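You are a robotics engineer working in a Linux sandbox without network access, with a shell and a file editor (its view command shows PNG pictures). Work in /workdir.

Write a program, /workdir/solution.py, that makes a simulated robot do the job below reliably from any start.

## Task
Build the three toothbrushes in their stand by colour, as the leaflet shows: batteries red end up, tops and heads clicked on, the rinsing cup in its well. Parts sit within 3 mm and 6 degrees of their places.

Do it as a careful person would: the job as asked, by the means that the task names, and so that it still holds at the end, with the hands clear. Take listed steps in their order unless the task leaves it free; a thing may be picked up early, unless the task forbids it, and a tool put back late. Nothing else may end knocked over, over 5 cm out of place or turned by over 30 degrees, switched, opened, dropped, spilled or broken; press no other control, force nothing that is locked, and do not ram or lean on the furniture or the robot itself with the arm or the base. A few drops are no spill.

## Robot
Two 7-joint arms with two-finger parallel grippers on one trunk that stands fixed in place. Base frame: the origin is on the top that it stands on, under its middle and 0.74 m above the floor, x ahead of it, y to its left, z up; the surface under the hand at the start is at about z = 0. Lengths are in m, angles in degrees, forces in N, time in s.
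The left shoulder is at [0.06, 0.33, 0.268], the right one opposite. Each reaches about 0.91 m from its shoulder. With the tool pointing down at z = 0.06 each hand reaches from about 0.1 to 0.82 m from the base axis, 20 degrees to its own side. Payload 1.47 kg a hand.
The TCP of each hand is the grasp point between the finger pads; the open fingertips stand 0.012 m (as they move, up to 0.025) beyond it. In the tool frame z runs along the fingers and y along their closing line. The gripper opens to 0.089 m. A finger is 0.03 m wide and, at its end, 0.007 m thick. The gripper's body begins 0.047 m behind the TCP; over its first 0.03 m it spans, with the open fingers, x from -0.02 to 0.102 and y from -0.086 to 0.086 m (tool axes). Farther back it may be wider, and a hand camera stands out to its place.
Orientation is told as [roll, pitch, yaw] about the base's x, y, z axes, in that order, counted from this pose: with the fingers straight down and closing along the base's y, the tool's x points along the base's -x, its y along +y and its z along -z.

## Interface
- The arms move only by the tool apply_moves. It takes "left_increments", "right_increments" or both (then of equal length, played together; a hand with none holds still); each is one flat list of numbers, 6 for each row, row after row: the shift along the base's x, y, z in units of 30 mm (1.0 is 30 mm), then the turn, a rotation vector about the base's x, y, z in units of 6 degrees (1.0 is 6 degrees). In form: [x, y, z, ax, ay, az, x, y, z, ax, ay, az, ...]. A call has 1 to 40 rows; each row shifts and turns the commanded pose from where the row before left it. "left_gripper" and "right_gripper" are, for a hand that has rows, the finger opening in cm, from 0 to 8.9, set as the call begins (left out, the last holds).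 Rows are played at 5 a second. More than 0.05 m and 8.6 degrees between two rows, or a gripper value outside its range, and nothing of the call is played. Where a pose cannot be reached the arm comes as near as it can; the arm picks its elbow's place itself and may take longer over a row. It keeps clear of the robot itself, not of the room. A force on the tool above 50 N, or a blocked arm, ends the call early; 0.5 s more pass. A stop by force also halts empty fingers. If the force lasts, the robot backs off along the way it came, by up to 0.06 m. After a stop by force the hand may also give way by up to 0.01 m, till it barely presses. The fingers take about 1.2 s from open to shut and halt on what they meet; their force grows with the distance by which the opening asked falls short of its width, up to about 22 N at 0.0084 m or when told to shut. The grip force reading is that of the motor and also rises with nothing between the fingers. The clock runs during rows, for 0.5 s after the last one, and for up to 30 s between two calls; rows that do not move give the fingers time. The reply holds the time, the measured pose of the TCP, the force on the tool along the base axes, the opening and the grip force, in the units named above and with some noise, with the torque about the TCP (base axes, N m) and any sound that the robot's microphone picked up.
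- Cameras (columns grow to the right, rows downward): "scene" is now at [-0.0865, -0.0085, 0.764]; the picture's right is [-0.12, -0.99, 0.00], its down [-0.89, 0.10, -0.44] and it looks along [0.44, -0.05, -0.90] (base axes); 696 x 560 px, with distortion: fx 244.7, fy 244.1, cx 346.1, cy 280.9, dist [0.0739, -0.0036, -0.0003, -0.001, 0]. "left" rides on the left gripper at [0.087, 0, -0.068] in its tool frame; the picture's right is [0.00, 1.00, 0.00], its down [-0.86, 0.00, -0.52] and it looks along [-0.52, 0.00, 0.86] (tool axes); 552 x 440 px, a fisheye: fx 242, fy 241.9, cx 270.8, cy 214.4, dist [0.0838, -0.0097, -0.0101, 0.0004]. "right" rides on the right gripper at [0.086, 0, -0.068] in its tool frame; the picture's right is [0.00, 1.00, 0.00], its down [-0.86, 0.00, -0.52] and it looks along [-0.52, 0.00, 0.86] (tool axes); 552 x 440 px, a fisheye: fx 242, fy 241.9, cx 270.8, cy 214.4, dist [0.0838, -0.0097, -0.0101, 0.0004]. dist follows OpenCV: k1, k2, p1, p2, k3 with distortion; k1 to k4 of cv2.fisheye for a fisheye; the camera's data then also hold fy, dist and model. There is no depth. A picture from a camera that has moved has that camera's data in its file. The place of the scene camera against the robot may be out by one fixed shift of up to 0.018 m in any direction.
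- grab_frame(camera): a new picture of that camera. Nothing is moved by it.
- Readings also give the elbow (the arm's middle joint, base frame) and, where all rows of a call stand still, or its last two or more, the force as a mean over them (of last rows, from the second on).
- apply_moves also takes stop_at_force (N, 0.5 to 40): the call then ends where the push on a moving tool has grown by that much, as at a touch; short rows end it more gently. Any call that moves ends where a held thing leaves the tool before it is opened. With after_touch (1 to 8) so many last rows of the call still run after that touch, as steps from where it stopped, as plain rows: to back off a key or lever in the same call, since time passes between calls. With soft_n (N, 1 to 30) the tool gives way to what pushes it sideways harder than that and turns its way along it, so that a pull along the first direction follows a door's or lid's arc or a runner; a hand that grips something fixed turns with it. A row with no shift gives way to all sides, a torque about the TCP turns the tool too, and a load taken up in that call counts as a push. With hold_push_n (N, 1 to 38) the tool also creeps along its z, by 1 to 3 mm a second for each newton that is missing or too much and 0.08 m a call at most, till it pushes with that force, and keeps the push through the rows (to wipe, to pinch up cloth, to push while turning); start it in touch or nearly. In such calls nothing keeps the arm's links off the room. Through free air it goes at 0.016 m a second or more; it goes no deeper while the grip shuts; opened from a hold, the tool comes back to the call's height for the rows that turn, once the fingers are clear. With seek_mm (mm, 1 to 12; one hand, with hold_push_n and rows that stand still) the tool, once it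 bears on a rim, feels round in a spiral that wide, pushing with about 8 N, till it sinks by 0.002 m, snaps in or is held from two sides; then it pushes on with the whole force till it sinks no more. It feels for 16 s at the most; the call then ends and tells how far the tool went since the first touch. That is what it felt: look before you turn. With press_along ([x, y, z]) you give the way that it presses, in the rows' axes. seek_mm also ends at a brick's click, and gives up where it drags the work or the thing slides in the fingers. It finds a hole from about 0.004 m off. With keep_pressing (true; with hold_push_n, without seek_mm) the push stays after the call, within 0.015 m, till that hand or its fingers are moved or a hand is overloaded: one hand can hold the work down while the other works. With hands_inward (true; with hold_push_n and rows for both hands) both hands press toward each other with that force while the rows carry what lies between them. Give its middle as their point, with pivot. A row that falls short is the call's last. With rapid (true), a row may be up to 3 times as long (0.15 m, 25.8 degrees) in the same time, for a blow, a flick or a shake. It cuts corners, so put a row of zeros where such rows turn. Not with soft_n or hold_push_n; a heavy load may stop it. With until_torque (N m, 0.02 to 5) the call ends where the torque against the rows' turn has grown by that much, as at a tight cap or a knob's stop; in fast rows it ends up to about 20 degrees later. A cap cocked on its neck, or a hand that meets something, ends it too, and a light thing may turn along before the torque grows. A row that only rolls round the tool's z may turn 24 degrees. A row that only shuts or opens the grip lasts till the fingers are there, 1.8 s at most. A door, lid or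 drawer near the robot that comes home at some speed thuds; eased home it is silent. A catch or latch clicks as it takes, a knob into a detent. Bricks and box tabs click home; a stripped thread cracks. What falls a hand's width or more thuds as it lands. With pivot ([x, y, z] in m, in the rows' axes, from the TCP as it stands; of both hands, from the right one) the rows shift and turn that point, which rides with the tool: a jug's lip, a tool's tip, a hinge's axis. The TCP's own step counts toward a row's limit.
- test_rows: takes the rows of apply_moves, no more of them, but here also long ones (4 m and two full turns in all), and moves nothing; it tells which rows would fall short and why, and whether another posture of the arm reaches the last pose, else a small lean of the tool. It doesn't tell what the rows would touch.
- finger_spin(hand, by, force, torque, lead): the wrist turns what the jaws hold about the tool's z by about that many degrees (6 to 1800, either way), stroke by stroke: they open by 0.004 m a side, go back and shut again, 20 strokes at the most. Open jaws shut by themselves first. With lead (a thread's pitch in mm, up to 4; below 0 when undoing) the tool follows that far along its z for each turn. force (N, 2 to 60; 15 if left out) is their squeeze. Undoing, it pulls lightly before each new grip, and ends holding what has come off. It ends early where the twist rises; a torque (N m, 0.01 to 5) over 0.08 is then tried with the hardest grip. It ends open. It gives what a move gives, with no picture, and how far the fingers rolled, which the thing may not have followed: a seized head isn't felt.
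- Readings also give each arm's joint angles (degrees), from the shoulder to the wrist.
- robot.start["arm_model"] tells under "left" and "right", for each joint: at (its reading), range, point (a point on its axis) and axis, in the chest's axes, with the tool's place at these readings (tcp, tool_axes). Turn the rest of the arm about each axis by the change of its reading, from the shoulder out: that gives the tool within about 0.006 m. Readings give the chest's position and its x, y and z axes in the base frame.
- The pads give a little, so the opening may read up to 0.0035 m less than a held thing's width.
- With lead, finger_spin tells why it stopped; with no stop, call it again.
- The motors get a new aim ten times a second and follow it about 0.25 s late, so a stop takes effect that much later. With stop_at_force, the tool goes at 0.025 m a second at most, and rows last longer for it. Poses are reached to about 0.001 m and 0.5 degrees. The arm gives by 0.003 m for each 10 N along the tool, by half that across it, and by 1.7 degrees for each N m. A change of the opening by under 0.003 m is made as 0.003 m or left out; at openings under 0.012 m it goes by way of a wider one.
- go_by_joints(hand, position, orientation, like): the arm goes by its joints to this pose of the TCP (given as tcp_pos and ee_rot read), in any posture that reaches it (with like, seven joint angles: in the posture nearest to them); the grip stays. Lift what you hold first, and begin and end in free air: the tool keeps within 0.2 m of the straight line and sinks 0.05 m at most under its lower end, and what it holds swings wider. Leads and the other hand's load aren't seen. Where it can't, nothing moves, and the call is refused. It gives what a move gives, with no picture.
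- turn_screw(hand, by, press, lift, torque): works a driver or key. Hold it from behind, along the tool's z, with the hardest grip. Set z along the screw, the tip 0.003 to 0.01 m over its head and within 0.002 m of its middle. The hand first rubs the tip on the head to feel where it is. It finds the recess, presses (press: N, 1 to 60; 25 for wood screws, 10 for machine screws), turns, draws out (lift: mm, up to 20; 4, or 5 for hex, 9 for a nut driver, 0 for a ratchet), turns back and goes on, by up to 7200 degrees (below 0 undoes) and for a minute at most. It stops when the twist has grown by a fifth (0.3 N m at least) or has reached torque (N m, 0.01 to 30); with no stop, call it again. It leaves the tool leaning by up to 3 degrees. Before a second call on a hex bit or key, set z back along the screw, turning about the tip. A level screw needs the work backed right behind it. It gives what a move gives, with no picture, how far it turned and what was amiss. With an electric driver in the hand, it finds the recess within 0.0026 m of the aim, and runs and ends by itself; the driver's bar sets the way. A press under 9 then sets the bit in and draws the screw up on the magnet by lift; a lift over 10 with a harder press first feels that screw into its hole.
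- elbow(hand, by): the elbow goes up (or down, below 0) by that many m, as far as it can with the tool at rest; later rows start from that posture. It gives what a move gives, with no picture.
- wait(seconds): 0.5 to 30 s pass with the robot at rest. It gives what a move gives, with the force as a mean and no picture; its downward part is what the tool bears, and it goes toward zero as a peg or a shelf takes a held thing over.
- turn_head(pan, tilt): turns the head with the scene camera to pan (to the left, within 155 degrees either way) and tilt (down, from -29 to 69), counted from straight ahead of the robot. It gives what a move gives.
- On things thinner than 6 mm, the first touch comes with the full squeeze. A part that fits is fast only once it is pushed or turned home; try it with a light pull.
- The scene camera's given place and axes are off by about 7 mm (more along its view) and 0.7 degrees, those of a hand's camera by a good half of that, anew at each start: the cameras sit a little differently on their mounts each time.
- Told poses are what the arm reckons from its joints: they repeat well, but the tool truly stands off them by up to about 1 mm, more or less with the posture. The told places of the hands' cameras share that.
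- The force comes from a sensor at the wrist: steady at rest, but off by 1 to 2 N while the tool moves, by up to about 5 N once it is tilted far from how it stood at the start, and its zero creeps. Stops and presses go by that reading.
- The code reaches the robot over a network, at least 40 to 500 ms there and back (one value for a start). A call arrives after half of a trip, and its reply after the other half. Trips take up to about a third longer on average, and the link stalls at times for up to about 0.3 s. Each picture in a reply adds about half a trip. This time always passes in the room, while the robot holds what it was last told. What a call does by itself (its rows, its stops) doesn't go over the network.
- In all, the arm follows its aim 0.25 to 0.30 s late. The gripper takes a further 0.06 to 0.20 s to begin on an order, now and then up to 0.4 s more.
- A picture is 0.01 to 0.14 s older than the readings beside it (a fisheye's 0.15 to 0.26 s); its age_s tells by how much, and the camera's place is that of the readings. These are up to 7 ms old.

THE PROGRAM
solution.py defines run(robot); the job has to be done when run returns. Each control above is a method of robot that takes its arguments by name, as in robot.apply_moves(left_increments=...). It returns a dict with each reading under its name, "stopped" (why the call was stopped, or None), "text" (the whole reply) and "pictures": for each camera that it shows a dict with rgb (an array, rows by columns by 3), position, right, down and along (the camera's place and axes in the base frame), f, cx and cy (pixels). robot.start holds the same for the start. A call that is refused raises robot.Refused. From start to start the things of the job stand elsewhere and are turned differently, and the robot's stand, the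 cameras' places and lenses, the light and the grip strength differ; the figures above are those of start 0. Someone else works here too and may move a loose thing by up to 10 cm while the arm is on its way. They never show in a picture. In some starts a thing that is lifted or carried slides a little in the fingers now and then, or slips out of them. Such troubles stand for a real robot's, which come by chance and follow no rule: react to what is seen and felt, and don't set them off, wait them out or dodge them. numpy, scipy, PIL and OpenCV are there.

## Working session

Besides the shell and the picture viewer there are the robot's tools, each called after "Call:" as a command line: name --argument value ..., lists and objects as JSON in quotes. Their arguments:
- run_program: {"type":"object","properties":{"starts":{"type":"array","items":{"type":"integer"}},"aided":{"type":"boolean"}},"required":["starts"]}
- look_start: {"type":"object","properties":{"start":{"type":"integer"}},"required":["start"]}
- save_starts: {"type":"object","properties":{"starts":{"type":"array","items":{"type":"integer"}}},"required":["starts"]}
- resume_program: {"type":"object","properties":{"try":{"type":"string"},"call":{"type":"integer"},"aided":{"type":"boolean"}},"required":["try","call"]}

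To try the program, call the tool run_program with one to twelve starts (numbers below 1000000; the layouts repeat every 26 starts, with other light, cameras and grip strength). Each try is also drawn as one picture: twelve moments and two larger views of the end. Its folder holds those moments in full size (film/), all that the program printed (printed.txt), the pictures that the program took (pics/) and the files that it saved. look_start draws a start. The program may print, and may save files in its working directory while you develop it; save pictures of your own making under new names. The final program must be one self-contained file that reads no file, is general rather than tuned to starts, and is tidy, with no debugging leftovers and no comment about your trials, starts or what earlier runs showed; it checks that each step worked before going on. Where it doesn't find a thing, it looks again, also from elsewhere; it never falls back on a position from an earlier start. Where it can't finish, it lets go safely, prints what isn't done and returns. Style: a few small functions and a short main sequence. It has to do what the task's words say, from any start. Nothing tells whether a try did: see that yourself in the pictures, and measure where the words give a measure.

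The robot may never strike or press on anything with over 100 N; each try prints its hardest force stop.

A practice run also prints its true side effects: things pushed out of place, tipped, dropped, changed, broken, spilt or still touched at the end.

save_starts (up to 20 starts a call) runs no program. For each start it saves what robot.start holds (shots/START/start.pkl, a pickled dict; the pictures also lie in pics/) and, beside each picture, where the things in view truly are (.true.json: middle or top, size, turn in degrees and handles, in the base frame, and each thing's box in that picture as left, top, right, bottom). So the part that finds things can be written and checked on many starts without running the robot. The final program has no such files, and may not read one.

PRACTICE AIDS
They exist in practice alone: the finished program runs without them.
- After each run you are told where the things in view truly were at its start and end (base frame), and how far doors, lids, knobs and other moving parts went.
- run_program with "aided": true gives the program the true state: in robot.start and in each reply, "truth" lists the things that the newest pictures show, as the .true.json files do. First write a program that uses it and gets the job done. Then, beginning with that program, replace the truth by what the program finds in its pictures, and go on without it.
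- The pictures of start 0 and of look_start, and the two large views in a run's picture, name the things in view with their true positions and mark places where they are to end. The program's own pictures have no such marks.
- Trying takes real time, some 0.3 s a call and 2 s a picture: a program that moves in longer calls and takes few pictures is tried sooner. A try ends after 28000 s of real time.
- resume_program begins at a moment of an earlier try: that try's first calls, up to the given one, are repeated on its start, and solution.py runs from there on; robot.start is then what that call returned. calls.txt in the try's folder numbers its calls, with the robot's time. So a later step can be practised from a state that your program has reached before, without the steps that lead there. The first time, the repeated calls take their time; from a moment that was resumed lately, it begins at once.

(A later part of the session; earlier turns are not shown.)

```bash
cd /workdir && cat src/c_see.py src/d_find.py
```

```text
# ---------------------------------------------------------------- seeing

TABLE_RGB = np.array([.59, .50, .37], np.float32)
HUES = {'blue': (195, 250, .12), 'green': (72, 160, .22), 'pink': (325, 374, .27), 'red': (356, 378, .58),
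        'yellow': (37, 58, .66), 'wood': (18, 33, .5)}      # hue from, hue to, least saturation
CELL = 3 * MM
GRID = np.stack(np.meshgrid(np.arange(0, .72, CELL), np.arange(-.63, .63, CELL), [0], indexing='ij'), -1)[:, :, 0]


def sample(image, pixels):
    flat = pixels.reshape(len(pixels), -1, 2).astype(np.float32)
    return cv2.remap(image, flat, None, cv2.INTER_LINEAR).reshape(pixels.shape[:-1] + image.shape[2:])


class View:
    """A hand camera's picture, colour-balanced on the table. mount is that camera's measured error of place."""

    def __init__(self, picture, mount):
        self.picture, self.mount, self.masks = picture, mount, {}
        self.told = pose(picture['position'])
        self.told[:3, :3] = Rotation.from_matrix(np.c_[picture['right'], picture['down'], picture['along']]).as_matrix()
        rgb = picture['rgb'].astype(np.float32)
        table = sample(rgb, self.pixels(GRID[30:180:4, 20:-20:4])).reshape(-1, 3)
        table = table[table[:, 0] > .5 * np.percentile(table[:, 0], 98)]
        gain = TABLE_RGB / np.median(table, axis=0)
        self.rgb = np.minimum(rgb * gain, 255 * gain.min())     # so that glare stays white
        self.hue, self.saturation, self.value = cv2.split(cv2.cvtColor(cv2.GaussianBlur(self.rgb, (0, 0), .7), cv2.COLOR_RGB2HSV))

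    @property
    def frame(self):
        return self.told @ self.mount

    def project(self, rays):
        lens = self.picture
        side = norm(rays[..., :2], axis=-1) + 1e-12
        angle = np.minimum(np.arctan2(side, rays[..., 2]), 1.45)
        scale = angle * np.polyval([*lens['dist'][::-1], 1], angle ** 2) / side
        return rays[..., :2] * scale[..., None] * [lens['f'], lens['fy']] + [lens['cx'], lens['cy']]

    def pixels(self, points):
        return self.project(put(inv(self.frame), points))

    def mask(self, colour):
        if colour not in self.masks:
            chroma = self.saturation * self.value
            if colour == 'dark':
                mask = (self.value < .27) & (chroma < .075)
            elif colour == 'black':     # a battery's glossy sleeve, which mirrors the table
                around = cv2.medianBlur(np.uint8(np.clip(self.value, 0, 1) * 255), 51) / 255
                mask = (self.mask('dark') > 0) | (self.value < .72 * around) & (self.mask('shiny red') == 0)
            elif colour == 'shiny red':
                mask = self.mask('red') + self.mask('pink') > 0
            elif colour == 'open':      # not hidden by the hand, the lens's rim or a part
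                mask = sum(self.mask(other) for other in ('dark', *WELLS)) == 0
                mask[int(self.picture['cy']) + 165:] = False
            elif colour == 'white':
                mask = (self.saturation < .26) & (self.value > .3)
            else:
                low, high, least = HUES[colour]
                mask = ((self.hue - low) % 360 < high - low) & (self.saturation > least) & (chroma > .03)
            self.masks[colour] = mask.astype(np.float32)
        return self.masks[colour]


def shares(views, points, *colours):
    """Per colour and point, the share of the views with a free sight of the point that show the colour there."""
    hits = seen = 0
    for view in views:
        pixels = view.pixels(points)
        steepness = np.maximum(unit(view.frame[:3, 3] - points)[..., 2], 0) ** 2
        free, *found = (sample(view.mask(colour), pixels) for colour in ('open', *colours))
        hits, seen = hits + steepness * np.array(found), seen + steepness * np.maximum(found, free)
    return hits / np.maximum(seen, .08 * len(views))


def outline(pieces, T):
    """Per convex piece at T (camera axes): the points of its silhouette that others leave free, and the normals there."""
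    bodies = [put(T, points) for points, _ in pieces]
    axis = unit(np.concatenate(bodies).mean(0))
    plane = np.linalg.svd(axis[None])[2][1:]
    plane[1] = np.cross(axis, plane[0])

    def flat(points):
        return points @ plane.T / np.maximum(points @ axis, 1e-3)[:, None]

    rims = [body[cv2.convexHull(flat(body).astype(np.float32) * 1e3, returnPoints=False)[:, 0]] for body in bodies]
    for i, rim in enumerate(rims):
        ahead = np.roll(rim, -1, 0)
        along = np.r_[0, np.cumsum(norm(unit(ahead) - unit(rim), axis=1))]
        count = int(np.clip(along[-1] / .007, 4, 100))
        spots = np.interp(np.linspace(0, along[-1], count, endpoint=False), along, np.arange(len(along)))
        edge, part = spots.astype(int), spots[:, None] % 1
        points, normals = rim[edge] * (1 - part) + ahead[edge] * part, unit(np.cross(ahead[edge], rim[edge]))
        free = np.ones(len(points), bool)
        for j, other in enumerate(rims):
            if j > i or j < i and pieces[j][1] == pieces[i][1]:
                free &= ((unit(points) + .002 * normals) @ np.cross(np.roll(other, -1, 0), other).T > 0).any(1)
        yield points[free], normals[free]


def edges(view, pieces, T, reach, floor):
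    """Outline points and normals (camera axes) in free sight, and how many pixels farther out the real edge lies."""
    found, f = [np.zeros((0, 7))], view.picture['f']
    local = inv(view.frame) @ T
    steps = np.arange(-1, 1.001, 1 / np.ceil(2 * max(2, reach * f / norm(local[:3, 3])) + 4))
    steps *= len(steps) // 2 / 2
    middles = (steps[1:] + steps[:-1]) / 2
    for (points, normals), (_, colour) in zip(outline(pieces, local), pieces):
        if not len(points):
            continue
        pixels = view.project(unit(points)[:, None] + normals[:, None] * steps[:, None] / f)
        inside = sample(view.mask(colour), pixels) > .5
        nearness = np.where(inside[:, :-1] & ~inside[:, 1:] & (abs(middles) < steps[-1] - 2), abs(middles), np.inf)
        window = np.clip(nearness.argmin(1)[:, None] + np.arange(-4, 5), 0, len(middles) - 1)
        change = np.diff(sample(view.rgb, pixels), axis=1)[np.arange(len(points))[:, None], window]
        slope = np.maximum((change * unit(change.sum(1))[:, None]).sum(2), 0) ** 2 + 1e-12
        offset = np.where(np.isfinite(nearness.min(1)), (slope * middles[window]).sum(1) / slope.sum(1), np.inf)
        outside = len(steps) // 2 + 5
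        clear = (sample(view.mask('open'), pixels[:, outside]) > .5) | inside[:, outside]
        keep = (clear | np.isfinite(offset)) & (put(view.frame, points)[:, 2] > floor)
        found.append(np.c_[points, normals, offset][keep])
    found = np.concatenate(found)
    return found[:, :3], found[:, 3:6], found[:, 6]


def on_table(shift=10 * MM, turn=0):
    """Freedoms for fit: likely steps (shift, rotation vector) of a thing that rests on something."""
    return np.diag([shift, shift, 0, 0, 0, np.radians(turn)])


def fit(views, pieces, T, freedoms, floor=-1, reaches=(9, 6, 3, 2), calibrate=False):
    """Moves T until the outline lies on the edges in the views; also gives the share of the outline that does.

    With calibrate, the mount of the camera that took the views is fitted too.
    """
    play = np.diag([4 * MM, 4 * MM, 8 * MM, .005, .005, .005]) * calibrate
    total, match = np.zeros(len(freedoms) + 6), 0
    for reach in reaches:
        rows, offsets, scales = [], [], []
        for view in views:
            points, normals, offset = edges(view, pieces, T, reach * MM, floor)
            scale = view.picture['f'] / norm(points, axis=1)
            outward = normals @ view.frame[:3, :3].T
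            by_thing = np.c_[outward, np.cross(put(view.frame, points) - T[:3, 3], outward)] @ freedoms.T
            rows.append(np.c_[by_thing, -np.c_[normals, np.cross(points, normals)] @ play] * scale[:, None])
            offsets.append(offset)
            scales.append(scale)
        rows, offsets, scales = map(np.concatenate, (rows, offsets, scales))
        hit, step = np.isfinite(offsets), np.zeros(len(total))
        for _ in range(4):
            weighted = rows[hit].T / (1 + ((offsets - rows @ step) / np.maximum(scales * reach * MM / 4, .6))[hit] ** 2)
            step = np.linalg.solve(weighted @ rows[hit] + np.eye(len(step)), weighted @ offsets[hit] - total)
        total += step
        T = moved(T, step[:-6] @ freedoms)
        views[0].mount[:] = views[0].mount @ moved(np.eye(4), step[-6:] @ play)
        match = np.sum(abs(offsets - rows @ step) < np.maximum(1, scales * .8 * MM)) / max(len(offsets), 25)
    return T, match


# ---------------------------------------------------------------- finding

def best_match(layers, yaws):
    """The place and yaw where templates fit maps of the table best. layers: (map, template points, weight)."""
    best, half = (-np.inf, None), 90
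    for yaw in yaws:
        total = 0
        for chart, points, weight in layers:
            kernel = np.zeros((2 * half + 1,) * 2, np.float32)
            cells = np.round(put(pose(yaw=yaw), points)[:, :2] / CELL).astype(int) + half
            np.add.at(kernel, tuple(cells.T), weight / len(points))
            total = total + cv2.filter2D(chart.astype(np.float32), -1, kernel, borderType=cv2.BORDER_CONSTANT)
        if total.max() > best[0]:
            best = total.max(), pose(GRID.reshape(-1, 3)[total.argmax()], yaw)
    return best


def find_box(views, box, colour):
    """The pose of the stand or the block (but for a half turn), or None."""
    chart, = shares(views, GRID + box.max(0) * [0, 0, 1], colour)
    outward = np.sign(box - box.mean(0))
    border = ((box == box.min(0)) | (box == box.max(0)))[:, :2].any(1)
    layers = [(chart, box, 1), (chart, (box - 5 * MM * outward)[border], 1), (chart, (box + 8 * MM * outward)[border], -1)]
    score, T = best_match(layers, range(0, 180, 3))
    return fit(views, [(box, colour)], T, on_table(turn=3))[0] if score > 1 else None


def find_stand(views):
    def ringed(T):
        return sum(shares(views, put(T, .9 * ring + .1 * ring.mean(0)), colour).mean() for ring, colour in RINGS)

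    T = find_box(views, STAND, 'white')
    return None if T is None else max(T, T @ pose(STAND.mean(0) * [2, 2, 0], 180), key=ringed)


def find_leaflet(views):
    white, = shares(views, GRID, 'white')
    foot = lattice(range(4, 60, 8), range(-205, 206, 10), [0])
    front = lattice([-5, -12, -20], range(-205, 206, 10), [0])
    sides = lattice(range(4, 40, 4), [-225, -215, 215, 225], [0])
    score, T = best_match([(white, foot, 1), (white, front, -.7), (white, sides, -.3)], range(-40, 41, 2))
    return T if score > .45 else None


def filled(views, part, poses, size=.5):
    """For each pose, how much of the part's core (its body scaled by size) shows in its colours."""
    parts = []
    for points, colour in part.pieces:
        core = size * points[::max(1, len(points) // 47)] + (1 - size) * points.mean(0)
        parts.append(shares(views, np.array([put(T, core) for T in poses]), colour)[0].mean(1))
    return np.mean(parts, axis=0)


def blobs(chart):
    count, labels, stats, middles = cv2.connectedComponentsWithStats((chart > .6).astype(np.uint8))
    return [GRID[0, 0] + np.r_[middles[i, ::-1], 0] * CELL for i in range(1, count) if stats[i, cv2.CC_STAT_AREA] > 2]


def upright(T):
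    return T[2, 2] > .99


def slope_of(T):
    """The heading of a part's axis and its angle from the vertical."""
    return np.degrees([np.arctan2(T[1, 2], T[0, 2]), np.arccos(np.clip(T[2, 2], -1, 1))])


def sloped_pose(kind, middle, yaw, pitch):
    """A part by the place of its coloured middle and the slope of its axis. A top's button then faces sideways."""
    return pose(middle, yaw, pitch) @ pose((0, 0, -kind.middle), -90)


def lying_pose(kind, place, yaw):
    height, pitch = kind.lying
    return sloped_pose(kind, (*place[:2], height + kind.middle * np.cos(np.radians(pitch))), yaw, pitch)


def refit(views, part, T, reaches=(9, 6, 3, 2)):
    """Fits a resting part near T. The score is 1 if both its edges and its inside show as they should."""
    floor = DECK if T[2, 3] > 5 * MM and upright(T) else -1
    T, match = fit(views, part.pieces, T, on_table(turn=0 if upright(T) else 15), floor, reaches)
    return T, match * min(1, filled(views, part, [T])[0] / .6)


def guesses(views, part, high, low, loose):
    for place in filter(loose, blobs(high)):
        for foot in (0, PEG) if part.kind is HEAD else (0,):
            yield pose(place + [0, 0, foot])
    for place in filter(loose, blobs(low)):
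        poses = [lying_pose(part.kind, place, yaw) for yaw in range(0, 360, 15)]
        best = filled(views, part, poses, size=1).argmax()
        yield from (poses[best], poses[best - 12])


def overlap(a, b):
    axes = [put(T, np.outer(np.linspace(.15, .65, 6), [0, 0, part.kind.length])) for part, T in (a, b)]
    return norm(axes[0][:, None] - axes[1], axis=2).min() < .3 * (a[0].kind.width + b[0].kind.width)


def find_parts(views, parts, loose):
    """Sets the poses of the parts that are found at places that loose() accepts, and None for the others."""
    tints = sorted({part.tint for part in parts})
    high, low = (dict(zip(tints, shares(views, GRID + [0, 0, z * MM], *tints))) for z in (42, 9))
    found = []
    for part in {(part.kind, part.tint): part for part in parts}.values():
        for T in guesses(views, part, high[part.tint], low[part.tint], loose):
            if filled(views, part, [T])[0] > .3:
                found.append((*refit(views, part, T, (13, 9, 6, 3, 2)), part))
    taken = []
    for part in parts:
        part.pose = None
    for T, score, like in sorted(found, key=lambda entry: -entry[1]):
        part = next((p for p in parts if p.pose is None and (p.kind, p.tint) == (like.kind, like.tint)), None)
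        if part and score > .35 and not any(overlap((part, T), other) for other in taken):
            taken.append((part, T))
            part.pose = faced(views, part, T)[0] if upright(T) else T


def find_fallen(views, part, free):
    """The best pose and its score for a part at any height and slope, where free() accepts the points of its axis."""
    kind, chance, best = part.kind, np.random.default_rng(0), (None, 0)
    axis = np.outer(np.linspace(.1, .8, 5), [0, 0, kind.length])
    layers = [GRID + [0, 0, z * MM] for z in (9, 25, 42)]
    for place in blobs(np.max([shares(views, layer, part.tint)[0] * free(layer) for layer in layers], axis=0)):
        cells = lattice(range(-39, 40, 3), range(-39, 40, 3), range(6, 73, 3)) + place
        cells = cells[(shares(views, cells, part.tint)[0] > .75) & free(cells)]
        if len(cells) < 25:
            continue
        tries = np.c_[chance.choice(cells, 900), chance.uniform(0, 360, 900), np.degrees(np.arccos(chance.uniform(-.7, 1, 900)))]
        for spread in (3, 2, 1, 0):
            poses = np.array([sloped_pose(kind, middle, yaw, pitch) for *middle, yaw, pitch in tries])
            score = filled(views, part, poses, size=1) * free(np.array([put(T, axis) for T in poses])).mean(1)
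            leaders = tries[np.argsort(-score)[:15]]
            tries = np.repeat(leaders, 20, axis=0) + chance.normal(0, spread, (300, 5)) * [MM, MM, MM, 3, 3]
        *middle, yaw, pitch = leaders[0]
        for start in (sloped_pose(kind, middle, yaw, pitch), sloped_pose(kind, middle, yaw + 180, 180 - pitch)):
            freedoms = np.r_[np.eye(3, 6) * 10 * MM, np.c_[np.zeros((2, 3)), start[:3, :2].T] * .25]
            T, match = fit(views, part.pieces, start, freedoms, reaches=(9, 6, 4, 3, 2))
            T = sloped_pose(kind, put(T, np.array([0, 0, kind.middle])), *slope_of(T) * [1, not upright(T)])
            score = match * min(1, filled(views, part, [T])[0] / .6)
            if score > best[1] and free(put(T, axis)).all() and norm(T[:3, 3] - start[:3, 3]) < .025:
                best = T, score
    return best


def faced(views, part, T):
    """T turned about its axis so that the button or bristles are where the views show them, and how well they show."""
    if part.kind.mark is None:
        return T, 0
    turns = np.arange(-180, 180, 1.0)
    poses = np.array([T @ pose(yaw=turn) for turn in turns])
    marks = np.array([put(P, part.kind.mark) for P in poses])
    beside = 1.15 * np.ptp(part.kind.mark[:, 2]) * T[:3, 2]
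    hits = seen = 0
    for view in views:
        sight = view.frame[:3, 3] - marks.mean(1)
        facing = np.clip((unit(sight) * -poses[:, :3, 0]).sum(1) * 3, 0, 1) / norm(sight, axis=1) ** 2
        weight = facing * (sample(view.value, view.pixels(marks)) > .05).mean(1)
        pale = 1 - view.mask(part.colour) if part.kind is TOP else view.rgb.min(2) * (view.saturation < .36)
        on, above, below = (sample(pale, view.pixels(marks + shift)).mean(1) for shift in (0, beside, -beside))
        hits, seen = hits + weight * (on - (above + below) / 2), seen + weight
    score = hits / np.maximum(seen, .3 * np.max(seen) + 1e-9)
    peak = np.maximum(score - .6 * score.max(), 0) * (abs(wrapped(turns - turns[score.argmax()])) < 60)
    return T @ pose(yaw=np.angle(peak @ np.exp(1j * np.radians(turns)), deg=True)), score.max()
```

```bash
cd /workdir && cat src/e_hand.py
```

```text
# ---------------------------------------------------------------- the hands

WRIST = np.array([0, 0, .247])
OPEN = .088
NEUTRAL = [0, -30, 0, 130, 0, 70, 0]        # joint angles with the elbow up and the wrist unwound
ROBOT = np.concatenate([lathe((0, 65), (12, 65), (13, 50), (330, 50), sides=12) + [.06, y, 0] for y in (.33, -.33)]
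                       + [lathe((0, 44), (60, 44), sides=12), lattice(range(-40, 66, 15), [-25, 0, 25], [70, 110]),
                          lattice([-20, 10], [-25, 0, 25], range(110, 450, 20))])
ROOM = np.array([.78, -.70])                # the walls ahead and to the right begin no nearer than this


def fingertips(opening):
    return np.interp(opening, [.03, .05, .089], [.025, .0226, .012])


def hand_boxes(opening):
    """Boxes (lowest corner, highest corner) that hold the half of the hand at y > 0."""
    pad, tip = opening / MM / 2, fingertips(opening) / MM
    out, bend, up = (np.interp(pad, [0, 15, 29, 44.5], link) for link in ([51, 65, 76, 87], [31, 32, 39, 48], [37, 43, 52, 66]))
    ys = np.linspace(pad + 13, out, 6)
    zs = np.interp((ys[1:] + ys[:-1]) / 2, [ys[0], pad + 30, out], [42 - tip, bend, up])
    return MM * np.array([[(-15, pad, -tip), (15, pad + 9, 45 - tip)],
                          [(-15, pad, 10 - tip), (15, pad + 13, 45 - tip)],
                          *([(-9, inner, z), (9, outer, up + 24)] for inner, outer, z in zip([pad, *ys[1:]], ys[1:], zs)),
                          [(-33, 0, 47), (22, 53, 80)],
                          [(-37, 0, 70), (37, 53, 150)],
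                          [(30, 0, 82), (56, 17, 122)],
                          [(-111, 0, 80), (-76, 14, 100)],
                          [(-100, 0, 67), (-76, 14, 80)],
                          [(-90, 0, 85), (-37, 14, 125)],
                          [(-42, 0, 150), (42, 42, 200)],
                          [(-95, 0, 205), (95, 125, 290)]])


def crowding(T, boxes, obstacles):
    """0 where the boxes at T have plenty of room, more the nearer they come to things, infinite where they touch."""
    local = put(inv(T), obstacles[norm(obstacles - put(T, WRIST / 2), axis=1) < .24])
    local[:, 1] = abs(local[:, 1])
    beyond = np.maximum(np.maximum(boxes[:, 0] - local[:, None], local[:, None] - boxes[:, 1]), 0)
    corners = put(T, boxes[:, list(product((0, 1), repeat=3)), [0, 1, 2]].reshape(-1, 8, 3))
    room = np.minimum(ROOM[0] - corners[..., 0], corners[..., 1] - ROOM[1]).min(1)
    gaps = np.minimum(np.sqrt((beyond ** 2).sum(2).min(0, initial=1)), room)
    gaps[2:] = np.minimum(gaps[2:], corners[2:, :, 2].min(1))
    return np.inf if min(gaps.min(), corners[..., 2].min()) < 1.5 * MM else np.sum(np.maximum(1 - gaps / (25 * MM), 0) ** 3) * 3


def rows_along(start, path, stride=np.inf, turn=np.inf):
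    rows = []
    for A, B in zip([start] + path, path):
        step = step_between(A, B)
        count = int(np.ceil(max(norm(step[:3]) / stride, np.degrees(norm(step[3:])) / turn, 1)))
        rows += [np.r_[step[:3] / .03, np.degrees(step[3:]) / 6] / count] * count
    return rows


class Hand:
    def __init__(self, robot, side):
        self.robot, self.side, self.sign = robot, side, 1 if side == 'left' else -1
        self.shoulder = np.array([.06, .33 * self.sign, .268])
        self.rest = pose((.30, .50 * self.sign, .32), 150 * self.sign)
        self.mount = np.eye(4)
        self.load = self.hold = None    # the part it holds, and that part's pose in the hand
        self.read(robot.start)

    def read(self, reply):
        self.pose = pose(reply[f'{self.side}_tcp_pos'])
        self.pose[:3, :3] = Rotation.from_euler('xyz', reply[f'{self.side}_ee_rot'], degrees=True).as_matrix()
        self.opening, self.joints = reply[f'{self.side}_opening'], reply[f'{self.side}_joint angles']
        self.elbow, self.support = reply[f'{self.side}_elbow'], reply[f'{self.side}_wrist_force'][2]
        if self.load and any(sound in str(reply.get('heard')) for sound in ('snap', 'click')):
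            self.load.clicked = True
        return reply

    def look(self):
        self.read(self.robot.wait(seconds=.5))
        return View(self.robot.grab_frame(camera=self.side)['pictures'][self.side], self.mount)

    @property
    def held(self):
        return self.pose @ self.hold

    def check_load(self, slide=5 * MM, shift=.5 * MM):
        """Measures in a picture how the held part has slid in the fingers, and gives that picture."""
        view, closing, freedoms = self.look(), self.pose[:3, 1], np.zeros((3, 6))
        freedoms[:, :3] = [0, 0, slide], 2 * MM * closing, shift * np.cross(closing, [0, 0, 1])
        T, match = fit([view], self.load.pieces, self.held, freedoms, self.load.kind.rim, (12, 8, 5, 3, 2))
        DEBUG_held(self, 'over', view, T, match)
        if match < .25:
            raise Setback(f'the {self.load} does not sit in the fingers as it should')
        self.hold = inv(self.pose) @ T
        return view

    def bearing(self, T):
        x, y, _ = put(T, WRIST) - self.shoulder
        return np.degrees(np.arctan2(y, x))

    def twist(self, T, near=160):
        """The hand's yaw against the arm's direction, as the wrist is wound: 180 is the middle of its range."""
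        return near + wrapped(self.sign * (yaw_of(T) - self.bearing(T)) - near)

    def effort(self, T):
        """How awkward a pose is for the arm."""
        arm, twist = put(T, WRIST) - self.shoulder, self.twist(T)
        if not -8 < twist < 328 or norm(arm[:2]) < .17 or norm(arm) > .70:
            return np.inf
        outward = -T[:2, 2] @ unit(arm[:2])     # pointing outward straightens the wrist, where it may flip over
        from_other = norm(put(T, WRIST)[:2] - self.shoulder[:2] * [1, -1])
        strains = [(45 - twist) / 35, (twist - 290) / 20, (.29 - norm(arm[:2])) / .045, (norm(arm) - .55) / .06,
                   (outward - .25) / .15, (.36 - from_other) / .05]
        return np.sum(np.maximum(strains, 0) ** 2) + (pitch_of(T) / 35) ** 2

    def across(self, A, B, twist=160):
        """Level poses from A to B, upright on the way, with the wrist off the shoulder and turning the way it can."""
        first, last = (self.bearing(T) + self.sign * self.twist(T, near) for T, near in ((A, twist), (B, 160)))
        start, end = (put(T, WRIST)[:2] - self.shoulder[:2] for T in (A, B))
        corners = np.array([[*start, first, pitch_of(A)], [*start, first, 0], [*end, last, 0], [*end, last, pitch_of(B)]])
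        nearest, stages = min(.3, norm(start), norm(end)), [corners[0]]
        for a, b in zip(corners, corners[1:]):
            stages += list(np.linspace(a, b, int(np.max(abs(b - a) / [.028, .028, 7.5, 7.5]) + 1.95))[1:])
        path = []
        for *out, yaw, pitch in stages:
            wrist = self.shoulder[:2] + np.multiply(out, max(1, nearest / norm(out)))
            path.append(pose((*(wrist - put(pose(yaw=yaw, pitch=pitch), WRIST)[:2]), A[2, 3]), yaw, pitch))
        return path

    def can_follow(self, path):
        increments = {f'{self.side}_increments': np.ravel(rows_along(self.pose, path)).tolist()}
        try:
            return 'every row is in reach' in self.robot.test_rows(**increments)['text']
        except self.robot.Refused:
            return False

    def play(self, path, stride=.045, still=0, **options):
        """Moves along a path, as far as one call goes, and tells why it was stopped if it was."""
        rows = rows_along(self.pose, path, stride, 8.4) + [np.zeros(6)] * still
        reply = self.read(self.robot.apply_moves(**{f'{self.side}_increments': np.ravel(rows[:40]).tolist()}, **options))
        if self.load and self.opening < self.load.kind.width - 6 * MM:
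            part, self.load, part.pose = self.load, None, None
            raise Setback(f'the {part} slipped out of the fingers')
        return reply['stopped']

    def move(self, path, **options):
        """Moves through free air; a pose on the way that is just out of reach is left out."""
        for _ in range(4):
            if self.play(path, **options):
                break
            gaps = [apart(self.pose, T) for T in path]
            if gaps[-1] < 5 * MM:
                return
            path = path[min(np.argmin(gaps) + 2, len(path) - 1):]
        raise Setback(f'the {self.side} hand did not get where it was going')

    def line_up(self, T):
        """Brings the foot of the held part as exactly as can be to where it is with the hand at T."""
        self.move([T], still=1)
        for _ in range(4):
            miss = (T @ self.hold - self.held)[:3, 3] * [1, 1, 0]
            if norm(miss) < .4 * MM:
                break
            self.move([pose(.8 * miss) @ self.pose], still=1)

    def lift(self, height):
        self.move([raised(self.pose, height)], stride=.02)

    def lower(self, depth, force):
        """Goes down by depth or till it meets something, and tells whether it did."""
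        return bool(self.play([raised(self.pose, -depth)], stride=4 * MM, stop_at_force=force))

    def press(self, force, **options):
        self.play([], still=8, hold_push_n=force, press_along=[0, 0, -1], **options)

    def ease(self, unloaded):
        """Rises till the hand no longer presses on anything."""
        for _ in range(5):
            if self.support - unloaded < 2:
                break
            self.play([raised(self.pose, .3 * MM * (self.support - unloaded))], still=2)

    def set_opening(self, opening):
        self.play([], still=4, **{f'{self.side}_gripper': round(opening * 100, 2)})

    def keep_elbow_up(self):
        sideways = pose(yaw=self.bearing(self.pose))[:3, 1] @ (self.elbow - self.shoulder)
        if abs(sideways) > .12:
            self.read(self.robot.elbow(hand=self.side, by=.2))

    def unwind(self):
        """Takes the arm from any posture to its neutral one, high above the table."""
        ready = pose((.36, .30 * self.sign, .37), 170 * self.sign)
        try:
            self.play([raised(self.pose, ready[2, 3] - self.pose[2, 3])])
            self.move(self.across(self.pose, ready, self.joints[6] + 180))
        except Setback:
            pass
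        try:
            self.read(self.robot.go_by_joints(hand=self.side, position=ready[:3, 3].tolist(),
                                              orientation=[0, 0, 170 * self.sign], like=NEUTRAL))
        except self.robot.Refused:
            pass
```

```bash
cd /workdir && cat src/f_bench.py
```

```text
# ---------------------------------------------------------------- the bench: what is where, and ways across it

HOVER = .07
CRUISE = .18        # at this height the hand and its load pass over any loose part
OUTLOOKS = [(.34, .36, 30), (.36, .06, 0), (.36, .14, 130), (.32, .42, 190)]        # x, y, yaw of the left hand
OTHER_OUTLOOKS = [(.44, .44, 90), (.42, .20, 50), (.26, .10, 70), (.30, .22, 220)]


def covers(T, points, place):
    """Whether places lie over or under a thing at T, if that is known."""
    local = put(inv(T), place) if T is not None else place + np.inf
    return np.all(((points.min(0) < local) & (local < points.max(0)))[..., :2], axis=-1)


def boxes_of(opening, part=None, hold=None):
    if part is None:
        return hand_boxes(opening)
    points = put(hold, part.points)
    return np.r_[hand_boxes(opening), [[points.min(0) * [1, 0, 1], points.max(0)]]]


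def cheapest(options, count):
    return [option for option in sorted(options, key=lambda option: option[0])[:count] if option[0] < np.inf]


class Bench:
    def __init__(self, robot):
        self.hands = [Hand(robot, 'left'), Hand(robot, 'right')]
        self.parts = [Part(kind, colour) for kind in (GRIP, BATTERY, TOP, HEAD) for colour in COLOURS]
        self.parts.append(Part(CUP, 'yellow'))
        self.stand = self.block = self.leaflet = None

    def seat(self, part):
        return self.stand @ pose((0, WELLS[part.colour], part.kind.seat))

    def resting(self, *but):
        """The parts that are not held and whose poses are known, with these poses."""
        return [(part, self.seat(part) if part.built else part.pose) for part in self.parts
                if part.pose is not None and part not in but and all(part is not hand.load for hand in self.hands)]

    def obstacles(self, *but):
        things = [(self.stand, STAND), (self.block, BLOCK), (self.block, PEGS), (self.leaflet, LEAFLET)]
        things += [(T, part.points) for part, T in self.resting(*but)]
        return np.concatenate([ROBOT] + [put(T, points) for T, points in things if T is not None])

    def way(self, hand, A, B, boxes):
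        """Three legs: up from A, across at the lowest height with room to spare, and down to B."""
        obstacles, lowest, options = self.obstacles(), max(A[2, 3], B[2, 3], CRUISE), []
        twist = hand.joints[6] + 180 if A is hand.pose else 160
        for height in np.arange(lowest, max(.40, lowest + .01), .02):
            level = hand.across(raised(A, height - A[2, 3]), raised(B, height - B[2, 3]), twist)
            worst = max(min(crowding(T, boxes, obstacles), 99) for T in level)
            options.append((worst + 3 * height, [level[:1], level, [B]]))
            if worst < .05:
                break
        return cheapest(options, 1)[0][1]

    def outline_of_way(self, hand, A, B, boxes):
        """Few enough poses of a way to have them tested in one call."""
        _, level, down = self.way(hand, A, B, boxes)
        return [level[i] for i in np.unique(np.linspace(0, len(level) - 1, 17).round().astype(int))] + down

    def travel(self, hand, T, **options):
        for leg in self.way(hand, hand.pose, T, boxes_of(hand.opening, hand.load, hand.hold)):
            if apart(hand.pose, leg[-1]) > 4 * MM:
                hand.move(leg, **options)
        hand.keep_elbow_up()

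    def park(self, hand):
        """Takes the empty hand out of the other one's way, open and with its arm in the neutral posture."""
        try:
            if apart(hand.pose, hand.rest) > 4 * MM:
                self.travel(hand, hand.rest)
            DEBUG_parked(hand)
            tangled = abs(np.subtract(hand.joints, NEUTRAL))[:6].max() > 110
        except Setback:
            tangled = True
        if tangled:
            hand.unwind()
            self.travel(hand, hand.rest)
        if hand.opening < OPEN - 4 * MM:
            hand.set_opening(OPEN)

    def look_round(self, outlooks):
        views = []
        for hand in self.hands:
            for x, y, yaw in outlooks:
                self.travel(hand, pose((x, y * hand.sign, .30), yaw * hand.sign))
                views.append(hand.look())
            self.park(hand)
        return views

    def look_at(self, T):
        """A close view of a place from its -x side, or from as near to that side as a hand gets."""
        obstacles, boxes, options = self.obstacles(), hand_boxes(OPEN), []
        for turn, back, height in product((0, -15, 15, -30, 30, -50, 50), (.05, 0, -.04), (.12, .16, .20, .24)):
            outlook = pose(T[:3, 3], yaw_of(T) + turn) @ pose((-back, 0, height))
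            cost = crowding(outlook, boxes, obstacles) + (turn / 15) ** 2 + 25 * (height - back)
            options += [(cost + hand.effort(outlook), hand, outlook) for hand in self.hands]
        for _, hand, outlook in cheapest(options, 15):
            if hand.can_follow(self.outline_of_way(hand, hand.pose, outlook, boxes)):
                self.travel(hand, outlook)
                view = hand.look()
                self.park(hand)
                return view
        raise Setback('no hand gets a close look')

    def calibrate(self, views):
        """Measures how each hand's camera sits on its mount, from the stand's rings seen from several sides."""
        for hand in reversed(self.hands):
            own = [view for view in views if view.mount is hand.mount]
            for twist, height, ahead in ((230, .2, 0), (140, .14, .03), (50, .14, -.03), (50, .22, .05)):
                T = pose(self.stand[:3, 3], hand.bearing(self.stand) + hand.sign * twist) @ pose((ahead, 0, height))
                while crowding(T, hand_boxes(hand.opening), self.obstacles()) > .1 and T[2, 3] < .3:
                    T = raised(T, .02)
                if hand.can_follow(self.outline_of_way(hand, hand.pose, T, hand_boxes(hand.opening))):
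                    self.travel(hand, T)
                    own.append(hand.look())
            self.park(hand)
            self.stand, _ = fit(own, RINGS, self.stand, on_table(turn=5), reaches=(12, 9, 6, 3, 2, 2), calibrate=True)

    def find_fixtures(self, views):
        found = find_stand(views), find_box(views, BLOCK, 'wood'), find_leaflet(views)
        self.stand, self.block, self.leaflet = (old if new is None else new for new, old
                                                in zip(found, (self.stand, self.block, self.leaflet)))

    def find_loose_parts(self, views):
        def loose(place):
            return not (covers(self.stand, STAND, place) or covers(self.leaflet, LEAFLET, place))

        find_parts(views, [part for part in self.parts if not part.built], loose)
        for part in filter(self.on_peg, self.parts):
            part.pose = part.pose @ pose(yaw=(yaw_of(self.block) - yaw_of(part.pose) + 90) % 180 - 90)

    def on_peg(self, part):
        return part.pose is not None and part.pose[2, 3] == PEG and covers(self.block, BLOCK, part.pose[:3, 3])

    def get_ready(self):
        """Finds the stand, measures the cameras by it and then finds everything."""
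        for hand in self.hands:
            hand.unwind()
            self.park(hand)
        views = []
        for outlooks in (OUTLOOKS, OTHER_OUTLOOKS):
            if self.stand is None:
                views += self.look_round(outlooks)
                self.find_fixtures(views)
        if self.stand is None:
            raise Setback('the stand is nowhere to be seen')
        self.find_loose_parts(views)
        self.calibrate(views)
        self.find_fixtures(views)
        self.find_loose_parts(views)

    def find_fallen(self, views, part):
        """Takes a pose at any height and slope for the part if that fits the views clearly better than its present one."""
        def free(points):
            clear = ~covers(self.leaflet, LEAFLET, points)
            for other, T in self.resting(part):
                local = put(inv(T), points) - [0, 0, other.kind.middle]
                clear &= (norm(local[..., :2], axis=-1) > other.kind.width / 2) | (abs(local[..., 2]) > .6 * other.kind.length)
            return clear

        T, score = find_fallen(views, part, free)
        if score > max(.35, 0 if part.pose is None else 1.15 * refit(views, part, part.pose, (2,))[1]):
            part.pose = T
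        DEBUG_fallen(part, T, score)

    def search(self, part):
        """Looks for a part on its seat and all over the table; from other places too if it is not found."""
        views, part.built = [], False
        for outlooks in (OUTLOOKS, OTHER_OUTLOOKS):
            views += self.look_round(outlooks)
            self.find_fixtures(views)
            self.find_loose_parts(views)
            self.find_fallen(views, part)
            if self.shows_seated(self.look_at(self.seat(part)), part):
                part.pose, part.built = self.seat(part), part.clicked or not part.kind.click
            elif part.pose is not None and not upright(part.pose):
                middle = put(part.pose, np.array([0, 0, part.kind.middle])) * [1, 1, 0]
                views += [self.look_at(pose(middle, slope_of(part.pose)[0] + side)) for side in (-90, 90)]
                self.find_fallen(views, part)
            if part.pose is not None:
                return
        raise Setback(f'the {part} is nowhere to be seen')

    def measure_stand(self, view):
        """Takes the stand's place anew from a close view of its rings and of what is built so far."""
        pieces = RINGS + [(put(inv(self.stand) @ self.seat(part), points), colour) for part in self.parts
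                          if part.built and part.kind is not BATTERY for points, colour in part.pieces]
        T, match = fit([view], pieces, self.stand, on_table(3 * MM, turn=1), .029, (7, 5, 3, 2))
        DEBUG_stand(self, T, match)
        if match > .4:
            self.stand = T
        return match > .4

    def shows_seated(self, view, part):
        self.measure_stand(view)
        seat = self.seat(part)
        T, match = fit([view], part.pieces, seat, np.diag([MM, MM, MM, 0, 0, 0]), part.kind.rim, (4, 3, 2))
        last = part.pieces[-1][0]
        tinted = shares([view], put(T, (last + last.mean(0)) / 2), part.tint).mean()
        DEBUG_seen('seated', part, T, match, tinted)
        return match > .35 and tinted > .1 and apart(T, seat) < 4 * MM

    def face(self, part):
        """Finds which way a standing part faces, going round it till its front shows. Gives the likely error in degrees."""
        for _ in range(6):
            view = self.look_at(part.pose)
            T = relocate(view, part)
            front, shown = faced([view], part, T)
            DEBUG_seen('faced', part, front, shown)
            part.pose = front if shown > part.kind.contrast else T @ pose(yaw=90)
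            if abs(wrapped(yaw_of(part.pose) - yaw_of(T))) < 30:
                x, y, _ = put(inv(front), view.frame[:3, 3])
                return 1 + (np.degrees(np.arctan2(y, -x)) / 17) ** 2
        raise Setback(f'the front of the {part} is not to be seen')


def relocate(view, part):
    """The pose of a resting part as a close view shows it."""
    T, score = refit([view], part, part.pose)
    DEBUG_seen('relocated', part, T, score)
    if score < (.3 if upright(T) else .4):
        raise Setback(f'the {part} is not where it was')
    return T


# ---------------------------------------------------------------- choosing a hand and a grasp

def wide(part):
    return 1.15 * part.kind.width + 10 * MM


def upright_grasps(part):
    """Hand poses on a standing part, each with a cost: the pads are best kept off a top's button."""
    for yaw, pitch in product(range(-180, 180, 180 if part.kind is HEAD else 15), (0, -20, 20, -35, 35)):
        if part.kind is not HEAD or pitch == 0:
            cost = 6 * (part.kind is TOP and 30 < abs(yaw) < 150)
            yield part.pose @ pose((0, 0, part.kind.pinch), yaw, pitch) @ pose((0, 0, 10 * MM)), cost


def lying_grasps(part, leans, reaches):
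    """Hand poses on a lying part, so far from its foot and leaning so much toward its upper end, each with a cost.

    The fingertips stay just clear of the table, or of where the table would be if the part lay flat on it.
    """
    kind = part.kind
    table = part.pose @ inv(pose((0, 0, kind.lying[0]), pitch=kind.lying[1]) @ pose(yaw=-90))
    for lean, reach, (yaw, sign) in product(leans, reaches, ((0, 1), (180, -1))):
        height = max(2.5 * MM, kind.width / 2 - 13 * MM) + 15 * MM * np.sin(np.radians(abs(lean)))
        yield table @ pose((reach, 0, height), yaw, sign * lean) @ pose((0, 0, fingertips(kind.width))), 100 * abs(reach - reaches[0])


def righting_grasps(part, leans=range(35, 56, 5)):
    return lying_grasps(part, leans, [max(18 * MM, .75 * part.kind.width - 4 * MM)])


def shifting_grasps(part):
    return lying_grasps(part, range(-40, 41, 20), np.multiply([.35, .2, .5], part.kind.length))


def standing_places(bench, part):
    """Upright poses on the table with nothing near them, each with a cost for how far off it is."""
    obstacles = bench.obstacles(part)[::2, :2]
    return [(pose(place, yaw), 2 * norm(place - part.pose[:3, 3]) + 10 * max(abs(place[1]) - .48, 0))
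            for place in lattice(range(200, 641, 40), range(-560, 561, 40), [0])
            if norm(obstacles - place[:2], axis=1).min() > .075 for yaw in range(0, 360, 30)]


def lying_places(bench, part):
    """Lying poses on the table, each with a cost for how hard it is to stand the part up from there."""
    obstacles, boxes, options = bench.obstacles(part), hand_boxes(wide(part)), []
    for place, cost in standing_places(bench, part):
        T = lying_pose(part.kind, place[:3, 3], yaw_of(place))
        _, (grasp, _) = righting_grasps(Part(part.kind, part.colour, T), [40])
        options.append((cost + min(hand.effort(grasp) for hand in bench.hands), T, grasp))
    return [(T, cost + crowding(grasp, boxes, obstacles)) for cost, T, grasp in cheapest(options, 200)]


def choose(bench, part, grasps, targets, dearest=np.inf, hands=None):
    """The easiest (hand, part's pose in that hand, target) for taking the part to one of the targets, or None."""
    boxes, known, options = hand_boxes(wide(part)), {}, []
    at_start = bench.obstacles(part)
    at_end = bench.obstacles(part, *[other for other in bench.parts if other.built and other.colour == part.colour])

    def tightness(T, obstacles):
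        key = np.round(T + 1e-7, 3).tobytes()
        if key not in known:
            known[key] = max(crowding(raised(T, height), boxes, obstacles) for height in (0, .03, HOVER))
        return known[key]

    for (grasp, cost), hand in product(grasps, hands or bench.hands):
        cost += hand.effort(grasp)
        if cost < np.inf and tightness(grasp, at_start) < np.inf:
            hold, best = inv(grasp) @ part.pose, (np.inf, None)
            ends = [(T, T @ inv(hold), extra) for T, extra in targets]
            ends = [(extra + hand.effort(end) + abs(hand.twist(end) - hand.twist(grasp)) / 600, T, end) for T, end, extra in ends]
            for least, T, end in cheapest(ends, 60):
                if least < best[0] and least + tightness(end, at_end) < best[0]:
                    best = least + tightness(end, at_end), T
            options.append((cost + tightness(grasp, at_start) + best[0], hand, hold, best[1]))
    for cost, hand, hold, T in cheapest(options, 25):
        if cost < dearest and feasible(bench, hand, part, hold, T):
            DEBUG_plan(part, cost, hand, hold, T)
            return hand, hold, T


def feasible(bench, hand, part, hold, target):
    """Asks the robot whether the arm can go to the part and carry it on to the target."""
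    grasp, end = part.pose @ inv(hold), target @ inv(hold)
    there = bench.outline_of_way(hand, hand.pose, raised(grasp, HOVER), hand_boxes(hand.opening))
    on = bench.outline_of_way(hand, raised(grasp, HOVER), raised(end, HOVER), boxes_of(part.kind.width, part, hold))
    return hand.can_follow(there + [grasp] + on + [end])
```

```bash
cd /workdir && cat src/g_work.py dev/debug.py
```

```text
# ---------------------------------------------------------------- the work

TAPS = [(0, 0), (1.5, 0), (-1.5, 0), (3, 0), (-3, 0), *product((.8, -.8, 2.4, -2.4), (1.6, -1.6))]     # mm, in the hand's axes


def grasp(bench, hand, part, hold):
    """Looks at the part from above its grasp, goes down and grips it."""
    opening = {f'{hand.side}_gripper': round(wide(part) * 100, 2)}
    bench.travel(hand, raised(part.pose @ inv(hold), HOVER), **opening)
    part.pose = relocate(hand.look(), part)
    hand.move([raised(part.pose @ inv(hold), HOVER)], **opening)
    if hand.lower(HOVER, force=4):
        raise Setback(f'the fingers met something on their way down to the {part}')
    hand.set_opening(part.kind.squeeze)
    if abs(hand.opening - part.kind.width) > 5 * MM:
        hand.set_opening(wide(part))
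        raise Setback(f'the fingers did not close on the {part}')
    hand.load, hand.hold = part, inv(hand.pose) @ part.pose
    hand.hold[1, 3] = 0


def pick_up(bench, hand, part, hold):
    grasp(bench, hand, part, hold)
    part.clicked = False
    hand.lift(HOVER)


def let_go(hand):
    part, hand.load = hand.load, None
    hand.set_opening(wide(part))
    hand.lift(HOVER)


def set_down(bench, hand, target):
    bench.travel(hand, raised(target @ inv(hand.hold), .03))
    hand.lower(.04, force=3)
    DEBUG_foot(hand, 'set')
    hand.load.pose = target
    let_go(hand)
    bench.park(hand)


def stand_up(bench, part):
    """Stands a lying part on the table. If no hand can lean over it, it is only laid somewhere better."""
    plan = (choose(bench, part, righting_grasps(part), standing_places(bench, part), dearest=9)
            or choose(bench, part, shifting_grasps(part), lying_places(bench, part)))
    if plan is None:
        raise Setback(f'no hand can get at the {part}')
    hand, hold, target = plan
    pick_up(bench, hand, part, hold)
    set_down(bench, hand, target)


def lower_into(hand, above):
    """Lowers the held part from the hand's pose above its seat; if it lands on the rim, the hand feels round for the hole."""
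    kind = hand.load.kind
    hand.line_up(above)
    touched = hand.lower(hand.held[2, 3] - kind.seat + 8 * MM, force=4)
    DEBUG_foot(hand, 'lowered')
    if hand.held[2, 3] > kind.entered:
        hand.press(6, seek_mm=5)
        DEBUG_foot(hand, 'sought')
    if hand.held[2, 3] > kind.entered:
        hand.check_load()
    return touched and hand.held[2, 3] < kind.entered + 1.5 * MM


def feel_shaft(hand, above):
    """Sets the held head lightly on the shaft's tip, beside its hole. That tells how high it sits in the fingers."""
    hand.line_up(above @ pose((0, 4.5 * MM, 0)))
    if not hand.lower(.018, force=3):
        raise Setback(f'the {hand.load} does not meet its shaft')
    DEBUG_foot(hand, 'felt')
    hand.hold = inv(hand.pose) @ raised(hand.held, HEAD.rim - hand.held[2, 3])
    hand.lift(.02)


def lower_onto_shaft(hand, above):
    """Lowers the held head at its best guess and then at places around that, till it sinks onto the shaft."""
    for ahead, aside in TAPS:
        hand.line_up(above @ pose((ahead * MM, aside * MM, 0)))
        touched = hand.lower(.016, force=3)
        DEBUG_foot(hand, 'lowered')
        if hand.held[2, 3] < HEAD.entered:
            return touched
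        hand.lift(5 * MM)
    return False


def insert(bench, hand, turn):
    """Puts the held part on its seat, turned by so much against the stand, and clicks it home if it is that kind."""
    part, kind = hand.load, hand.load.kind

    def over_rim(height):
        return raised(bench.seat(part) @ pose(yaw=turn) @ inv(hand.hold), kind.rim - kind.seat + height)

    bench.travel(hand, over_rim(.04))
    if not bench.measure_stand(hand.check_load()):
        raise Setback('the stand is not where it was')
    hand.move([over_rim(.04)], still=2)
    unloaded = hand.support
    if kind is HEAD:
        feel_shaft(hand, over_rim(.01))
        bench.measure_stand(hand.check_load(slide=0, shift=2 * MM))
    if not (lower_onto_shaft(hand, over_rim(5 * MM)) if kind is HEAD else lower_into(hand, over_rim(.01))):
        raise Setback(f'the {part} does not go in')
    for factor in (1, 1.25, 1.5):
        if kind.click and not part.clicked:
            hand.press(factor * kind.click)
            DEBUG_foot(hand, 'pressed')
    hand.ease(unloaded)
    if kind.click and not part.clicked:
        raise Setback(f'the {part} does not click')
    part.pose = bench.seat(part)
    let_go(hand)


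def build_in(bench, part):
    turns = range(0, 360, 15) if part.kind.mark is None else [0]
    plan = choose(bench, part, upright_grasps(part), [(bench.seat(part) @ pose(yaw=turn), 0) for turn in turns])
    if plan is None:
        raise Setback(f'no hand can take the {part} to its place')
    hand, hold, target = plan
    pick_up(bench, hand, part, hold)
    insert(bench, hand, yaw_of(inv(bench.stand) @ target))
    if not bench.shows_seated(hand.look(), part):
        raise Setback(f'the {part} is not seen in its place')
    part.built = True
    bench.park(hand)


def turn_to_front(bench, top):
    """Checks that a built top's button faces the stand's front, and turns it there if it does not."""
    for _ in range(3):
        doubt = bench.face(top)
        target = pose(top.pose[:3, 3], yaw_of(bench.stand))
        if abs(yaw_of(inv(target) @ top.pose)) < 2 + doubt:
            return
        plan = choose(bench, top, upright_grasps(top), [(target, 0)])
        if plan:
            hand, hold, _ = plan
            grasp(bench, hand, top, hold)
            top.pose = pose(hand.held[:3, 3], yaw_of(bench.stand))
            hand.play([top.pose @ inv(hand.hold)], still=2)
            let_go(hand)
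            bench.park(hand)
    raise Setback(f'the {top} does not face the front')


def clear_hands(bench):
    """Lifts the hands out of whatever they were doing, sets down what they hold and parks them."""
    for hand in sorted(bench.hands, key=lambda hand: -apart(hand.pose, hand.rest)):
        if hand.load and hand.load.built:
            let_go(hand)
        hand.play([raised(hand.pose, HOVER * (hand.pose[2, 3] < .25))], stride=.02)
        if hand.load:
            part, part.pose = hand.load, hand.held
            plan = (choose(bench, part, [(hand.pose, 0)], standing_places(bench, part), hands=[hand])
                    or choose(bench, part, [(hand.pose, 0)], lying_places(bench, part), hands=[hand]))
            if plan:
                set_down(bench, hand, plan[2])
            else:
                hand.lower(min(hand.pose[2, 3], .15), force=3)
                let_go(hand)
        bench.park(hand)


def place(bench, part):
    """All that it takes to bring a part from where it was found to its place."""
    if not part.built:
        for _ in range(2):
            if not upright(part.pose):
                stand_up(bench, part)
        if not upright(part.pose):
            raise Setback(f'the {part} cannot be stood up')
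        if part.kind.mark is not None and not bench.on_peg(part):
            bench.face(part)
        build_in(bench, part)
    if part.kind is TOP:
        turn_to_front(bench, part)


def finish(robot, bench, part):
    """Places a part, looking for it anew after each setback, and tells whether it is done."""
    for attempt in range(7):
        try:
            if attempt or part.pose is None:
                clear_hands(bench)
                bench.search(part)
            place(bench, part)
            return True
        except (Setback, robot.Refused) as setback:
            print(f'{setback}; looking again')
    return False


def run(robot):
    bench = Bench(robot)
    bench.get_ready()
    for part in bench.parts:
        if not finish(robot, bench, part):
            clear_hands(bench)
            break
    print('not done:', [str(part) for part in bench.parts if not part.built])


# ================= development only
import pickle, time
LOG=open('log.txt','w'); TRUTH={}; NOW={'t':0,'n':0,'pic':0}; RECORD=[]
def log(*a): print(f"{NOW['t']:6.1f} #{NOW['n']}",*a,file=LOG,flush=True)
def f1(v,k=1e3): return '('+' '.join(f'{x*k:.1f}' for x in np.ravel(v))+')'
class Spy:
    def __init__(s,r): s._r=r; s.start=r.start; s.Refused=r.Refused
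    def __getattr__(s,name):
        def call(**kw):
            NOW['n']+=1
            try: r=getattr(s._r,name)(**kw)
            except s.Refused as e: log('REFUSED',name,str(e)[:200]); raise
            NOW['t']=r.get('t',NOW['t'])
            if r.get('truth'): TRUTH['now']=r['truth']
            if name=='grab_frame': NOW['pic']=NOW['n']
            if name in('elbow','go_by_joints'): log('   call',name,kw['hand'])
            if name=='test_rows':
                if 'every row is in reach' not in r['text']: log('   test:',r['text'][:170].replace('\n',' '))
            elif name!='grab_frame':
                odd=[l for l in r['text'].split('\n') if not l.startswith(('left_','right_','chest','head','t:','left joints','right joints','truth'))]
                odd=[l for l in odd if 'by as much as was asked' not in l]
                if odd: log('   txt:',' | '.join(odd)[:230])
                for h in('left','right'):
                    J=r[h+'_joint angles']
                    if (r[h+'_elbow'][2]<.33 or abs(J[4])>110 or J[5]<10) and (h+'_increments' in kw) and not NOW.get('odd'): log('   posture',h,r[h+'_elbow'],np.round(J)); NOW['odd']=1
            return r
        return call
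NAME={'grip':'brush grip','top':'motor top','head':'brush head','cup':'cup','battery':'battery'}
def true_of(part,T):
    c=put(T,np.array([0,0,part.kind.length/2]))
    L=[t for t in TRUTH.get('now',[]) if NAME[part.kind.name] in t['name'] and (part.kind in(BATTERY,CUP) or part.colour in t['name'])]
    if not L: return '',None
    t=min(L,key=lambda t:norm(c-t['centre'])); e=np.array(t['centre'])-c
    if part.kind is HEAD: e=e+T[:3,0]*.0025
    y=f" dyaw {wrapped(t['yaw']+90-yaw_of(T)):.0f}" if part.kind.mark is not None and upright(T) else ''
    return f"true-est {f1(e)} tilt {t['tilt']}{y}",e
def DEBUG_plan(part,cost,hand,hold,T):
    NOW['odd']=0
    a,b=part.pose@inv(hold),T@inv(hold)
    log(f'PLAN {part} {hand.side} cost {cost:.1f} from {f1(a[:3,3],1e2)} tw {hand.twist(a):.0f} p {pitch_of(a):.0f} to {f1(b[:3,3],1e2)} tw {hand.twist(b):.0f} p {pitch_of(b):.0f}')
def DEBUG_seen(tag,part,T,score,*more):
    log(f'  {tag} {part} {score:.2f}',*[f'{m:.2f}' for m in more],f1(T[:3,3]),true_of(part,T)[0])
    RECORD.append(dict(tag=tag,pic=NOW['pic'],kind=part.kind.name,colour=part.colour,T=T,score=score,truth=TRUTH.get('now')))
def DEBUG_held(hand,tag,view,T,match):
    s,e=true_of(hand.load,T)
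    log(f'  held {match:.2f} o {hand.opening*1e3:.1f} slid {f1((T-hand.held)[:3,3])}',s)
    RECORD.append(dict(tag=tag,pic=NOW['pic'],kind=hand.load.kind.name,colour=hand.load.colour,T=hand.held,hand=hand.pose,hold=hand.hold.copy(),score=match,truth=TRUTH.get('now')))
def DEBUG_stand(bench,T,score):
    log(f'  stand {score:.2f}',f1((T-bench.stand)[:2,3]),f'{wrapped(yaw_of(T)-yaw_of(bench.stand)):.1f}')
    RECORD.append(dict(tag='stand',pic=NOW['pic'],T=T,T0=bench.stand,score=score,truth=TRUTH.get('now')))
def DEBUG_foot(hand,tag):
    log(f'  {tag} foot {f1(hand.held[:3,3])} Fz {hand.support} o {hand.opening*1e3:.1f}')
def DEBUG_parked(hand):
    if abs(np.subtract(hand.joints, NEUTRAL))[:6].max()>90: log('  parked',hand.side,np.round(hand.joints))
_run=run; _Bench=Bench; _print=print; BENCH=[]
def Bench(robot): BENCH.append(_Bench(robot)); return BENCH[-1]
def print(*a,**k):
    _print(*a,**k)
    if 'file' not in k: log('PRINT',*a)
def run(robot):
    t=time.process_time()
    try: _run(Spy(robot))
    finally:
        log('cpu',round(time.process_time()-t)); b=BENCH[-1]
        pickle.dump(dict(record=RECORD,mounts={h.side:h.mount for h in b.hands},stand=b.stand),open('record.pkl','wb'))
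def DEBUG_fallen(part,T,score):
    if T is not None: log(f'  fallen {part} {score:.2f} taken {part.pose is T}',f1(T[:3,3]),f1(slope_of(T),1),true_of(part,T)[0])
    if part.pose is not None and part.pose is not T: log(f'  found {part}',f1(part.pose[:3,3]),f1(slope_of(part.pose),1),true_of(part,part.pose)[0])
```

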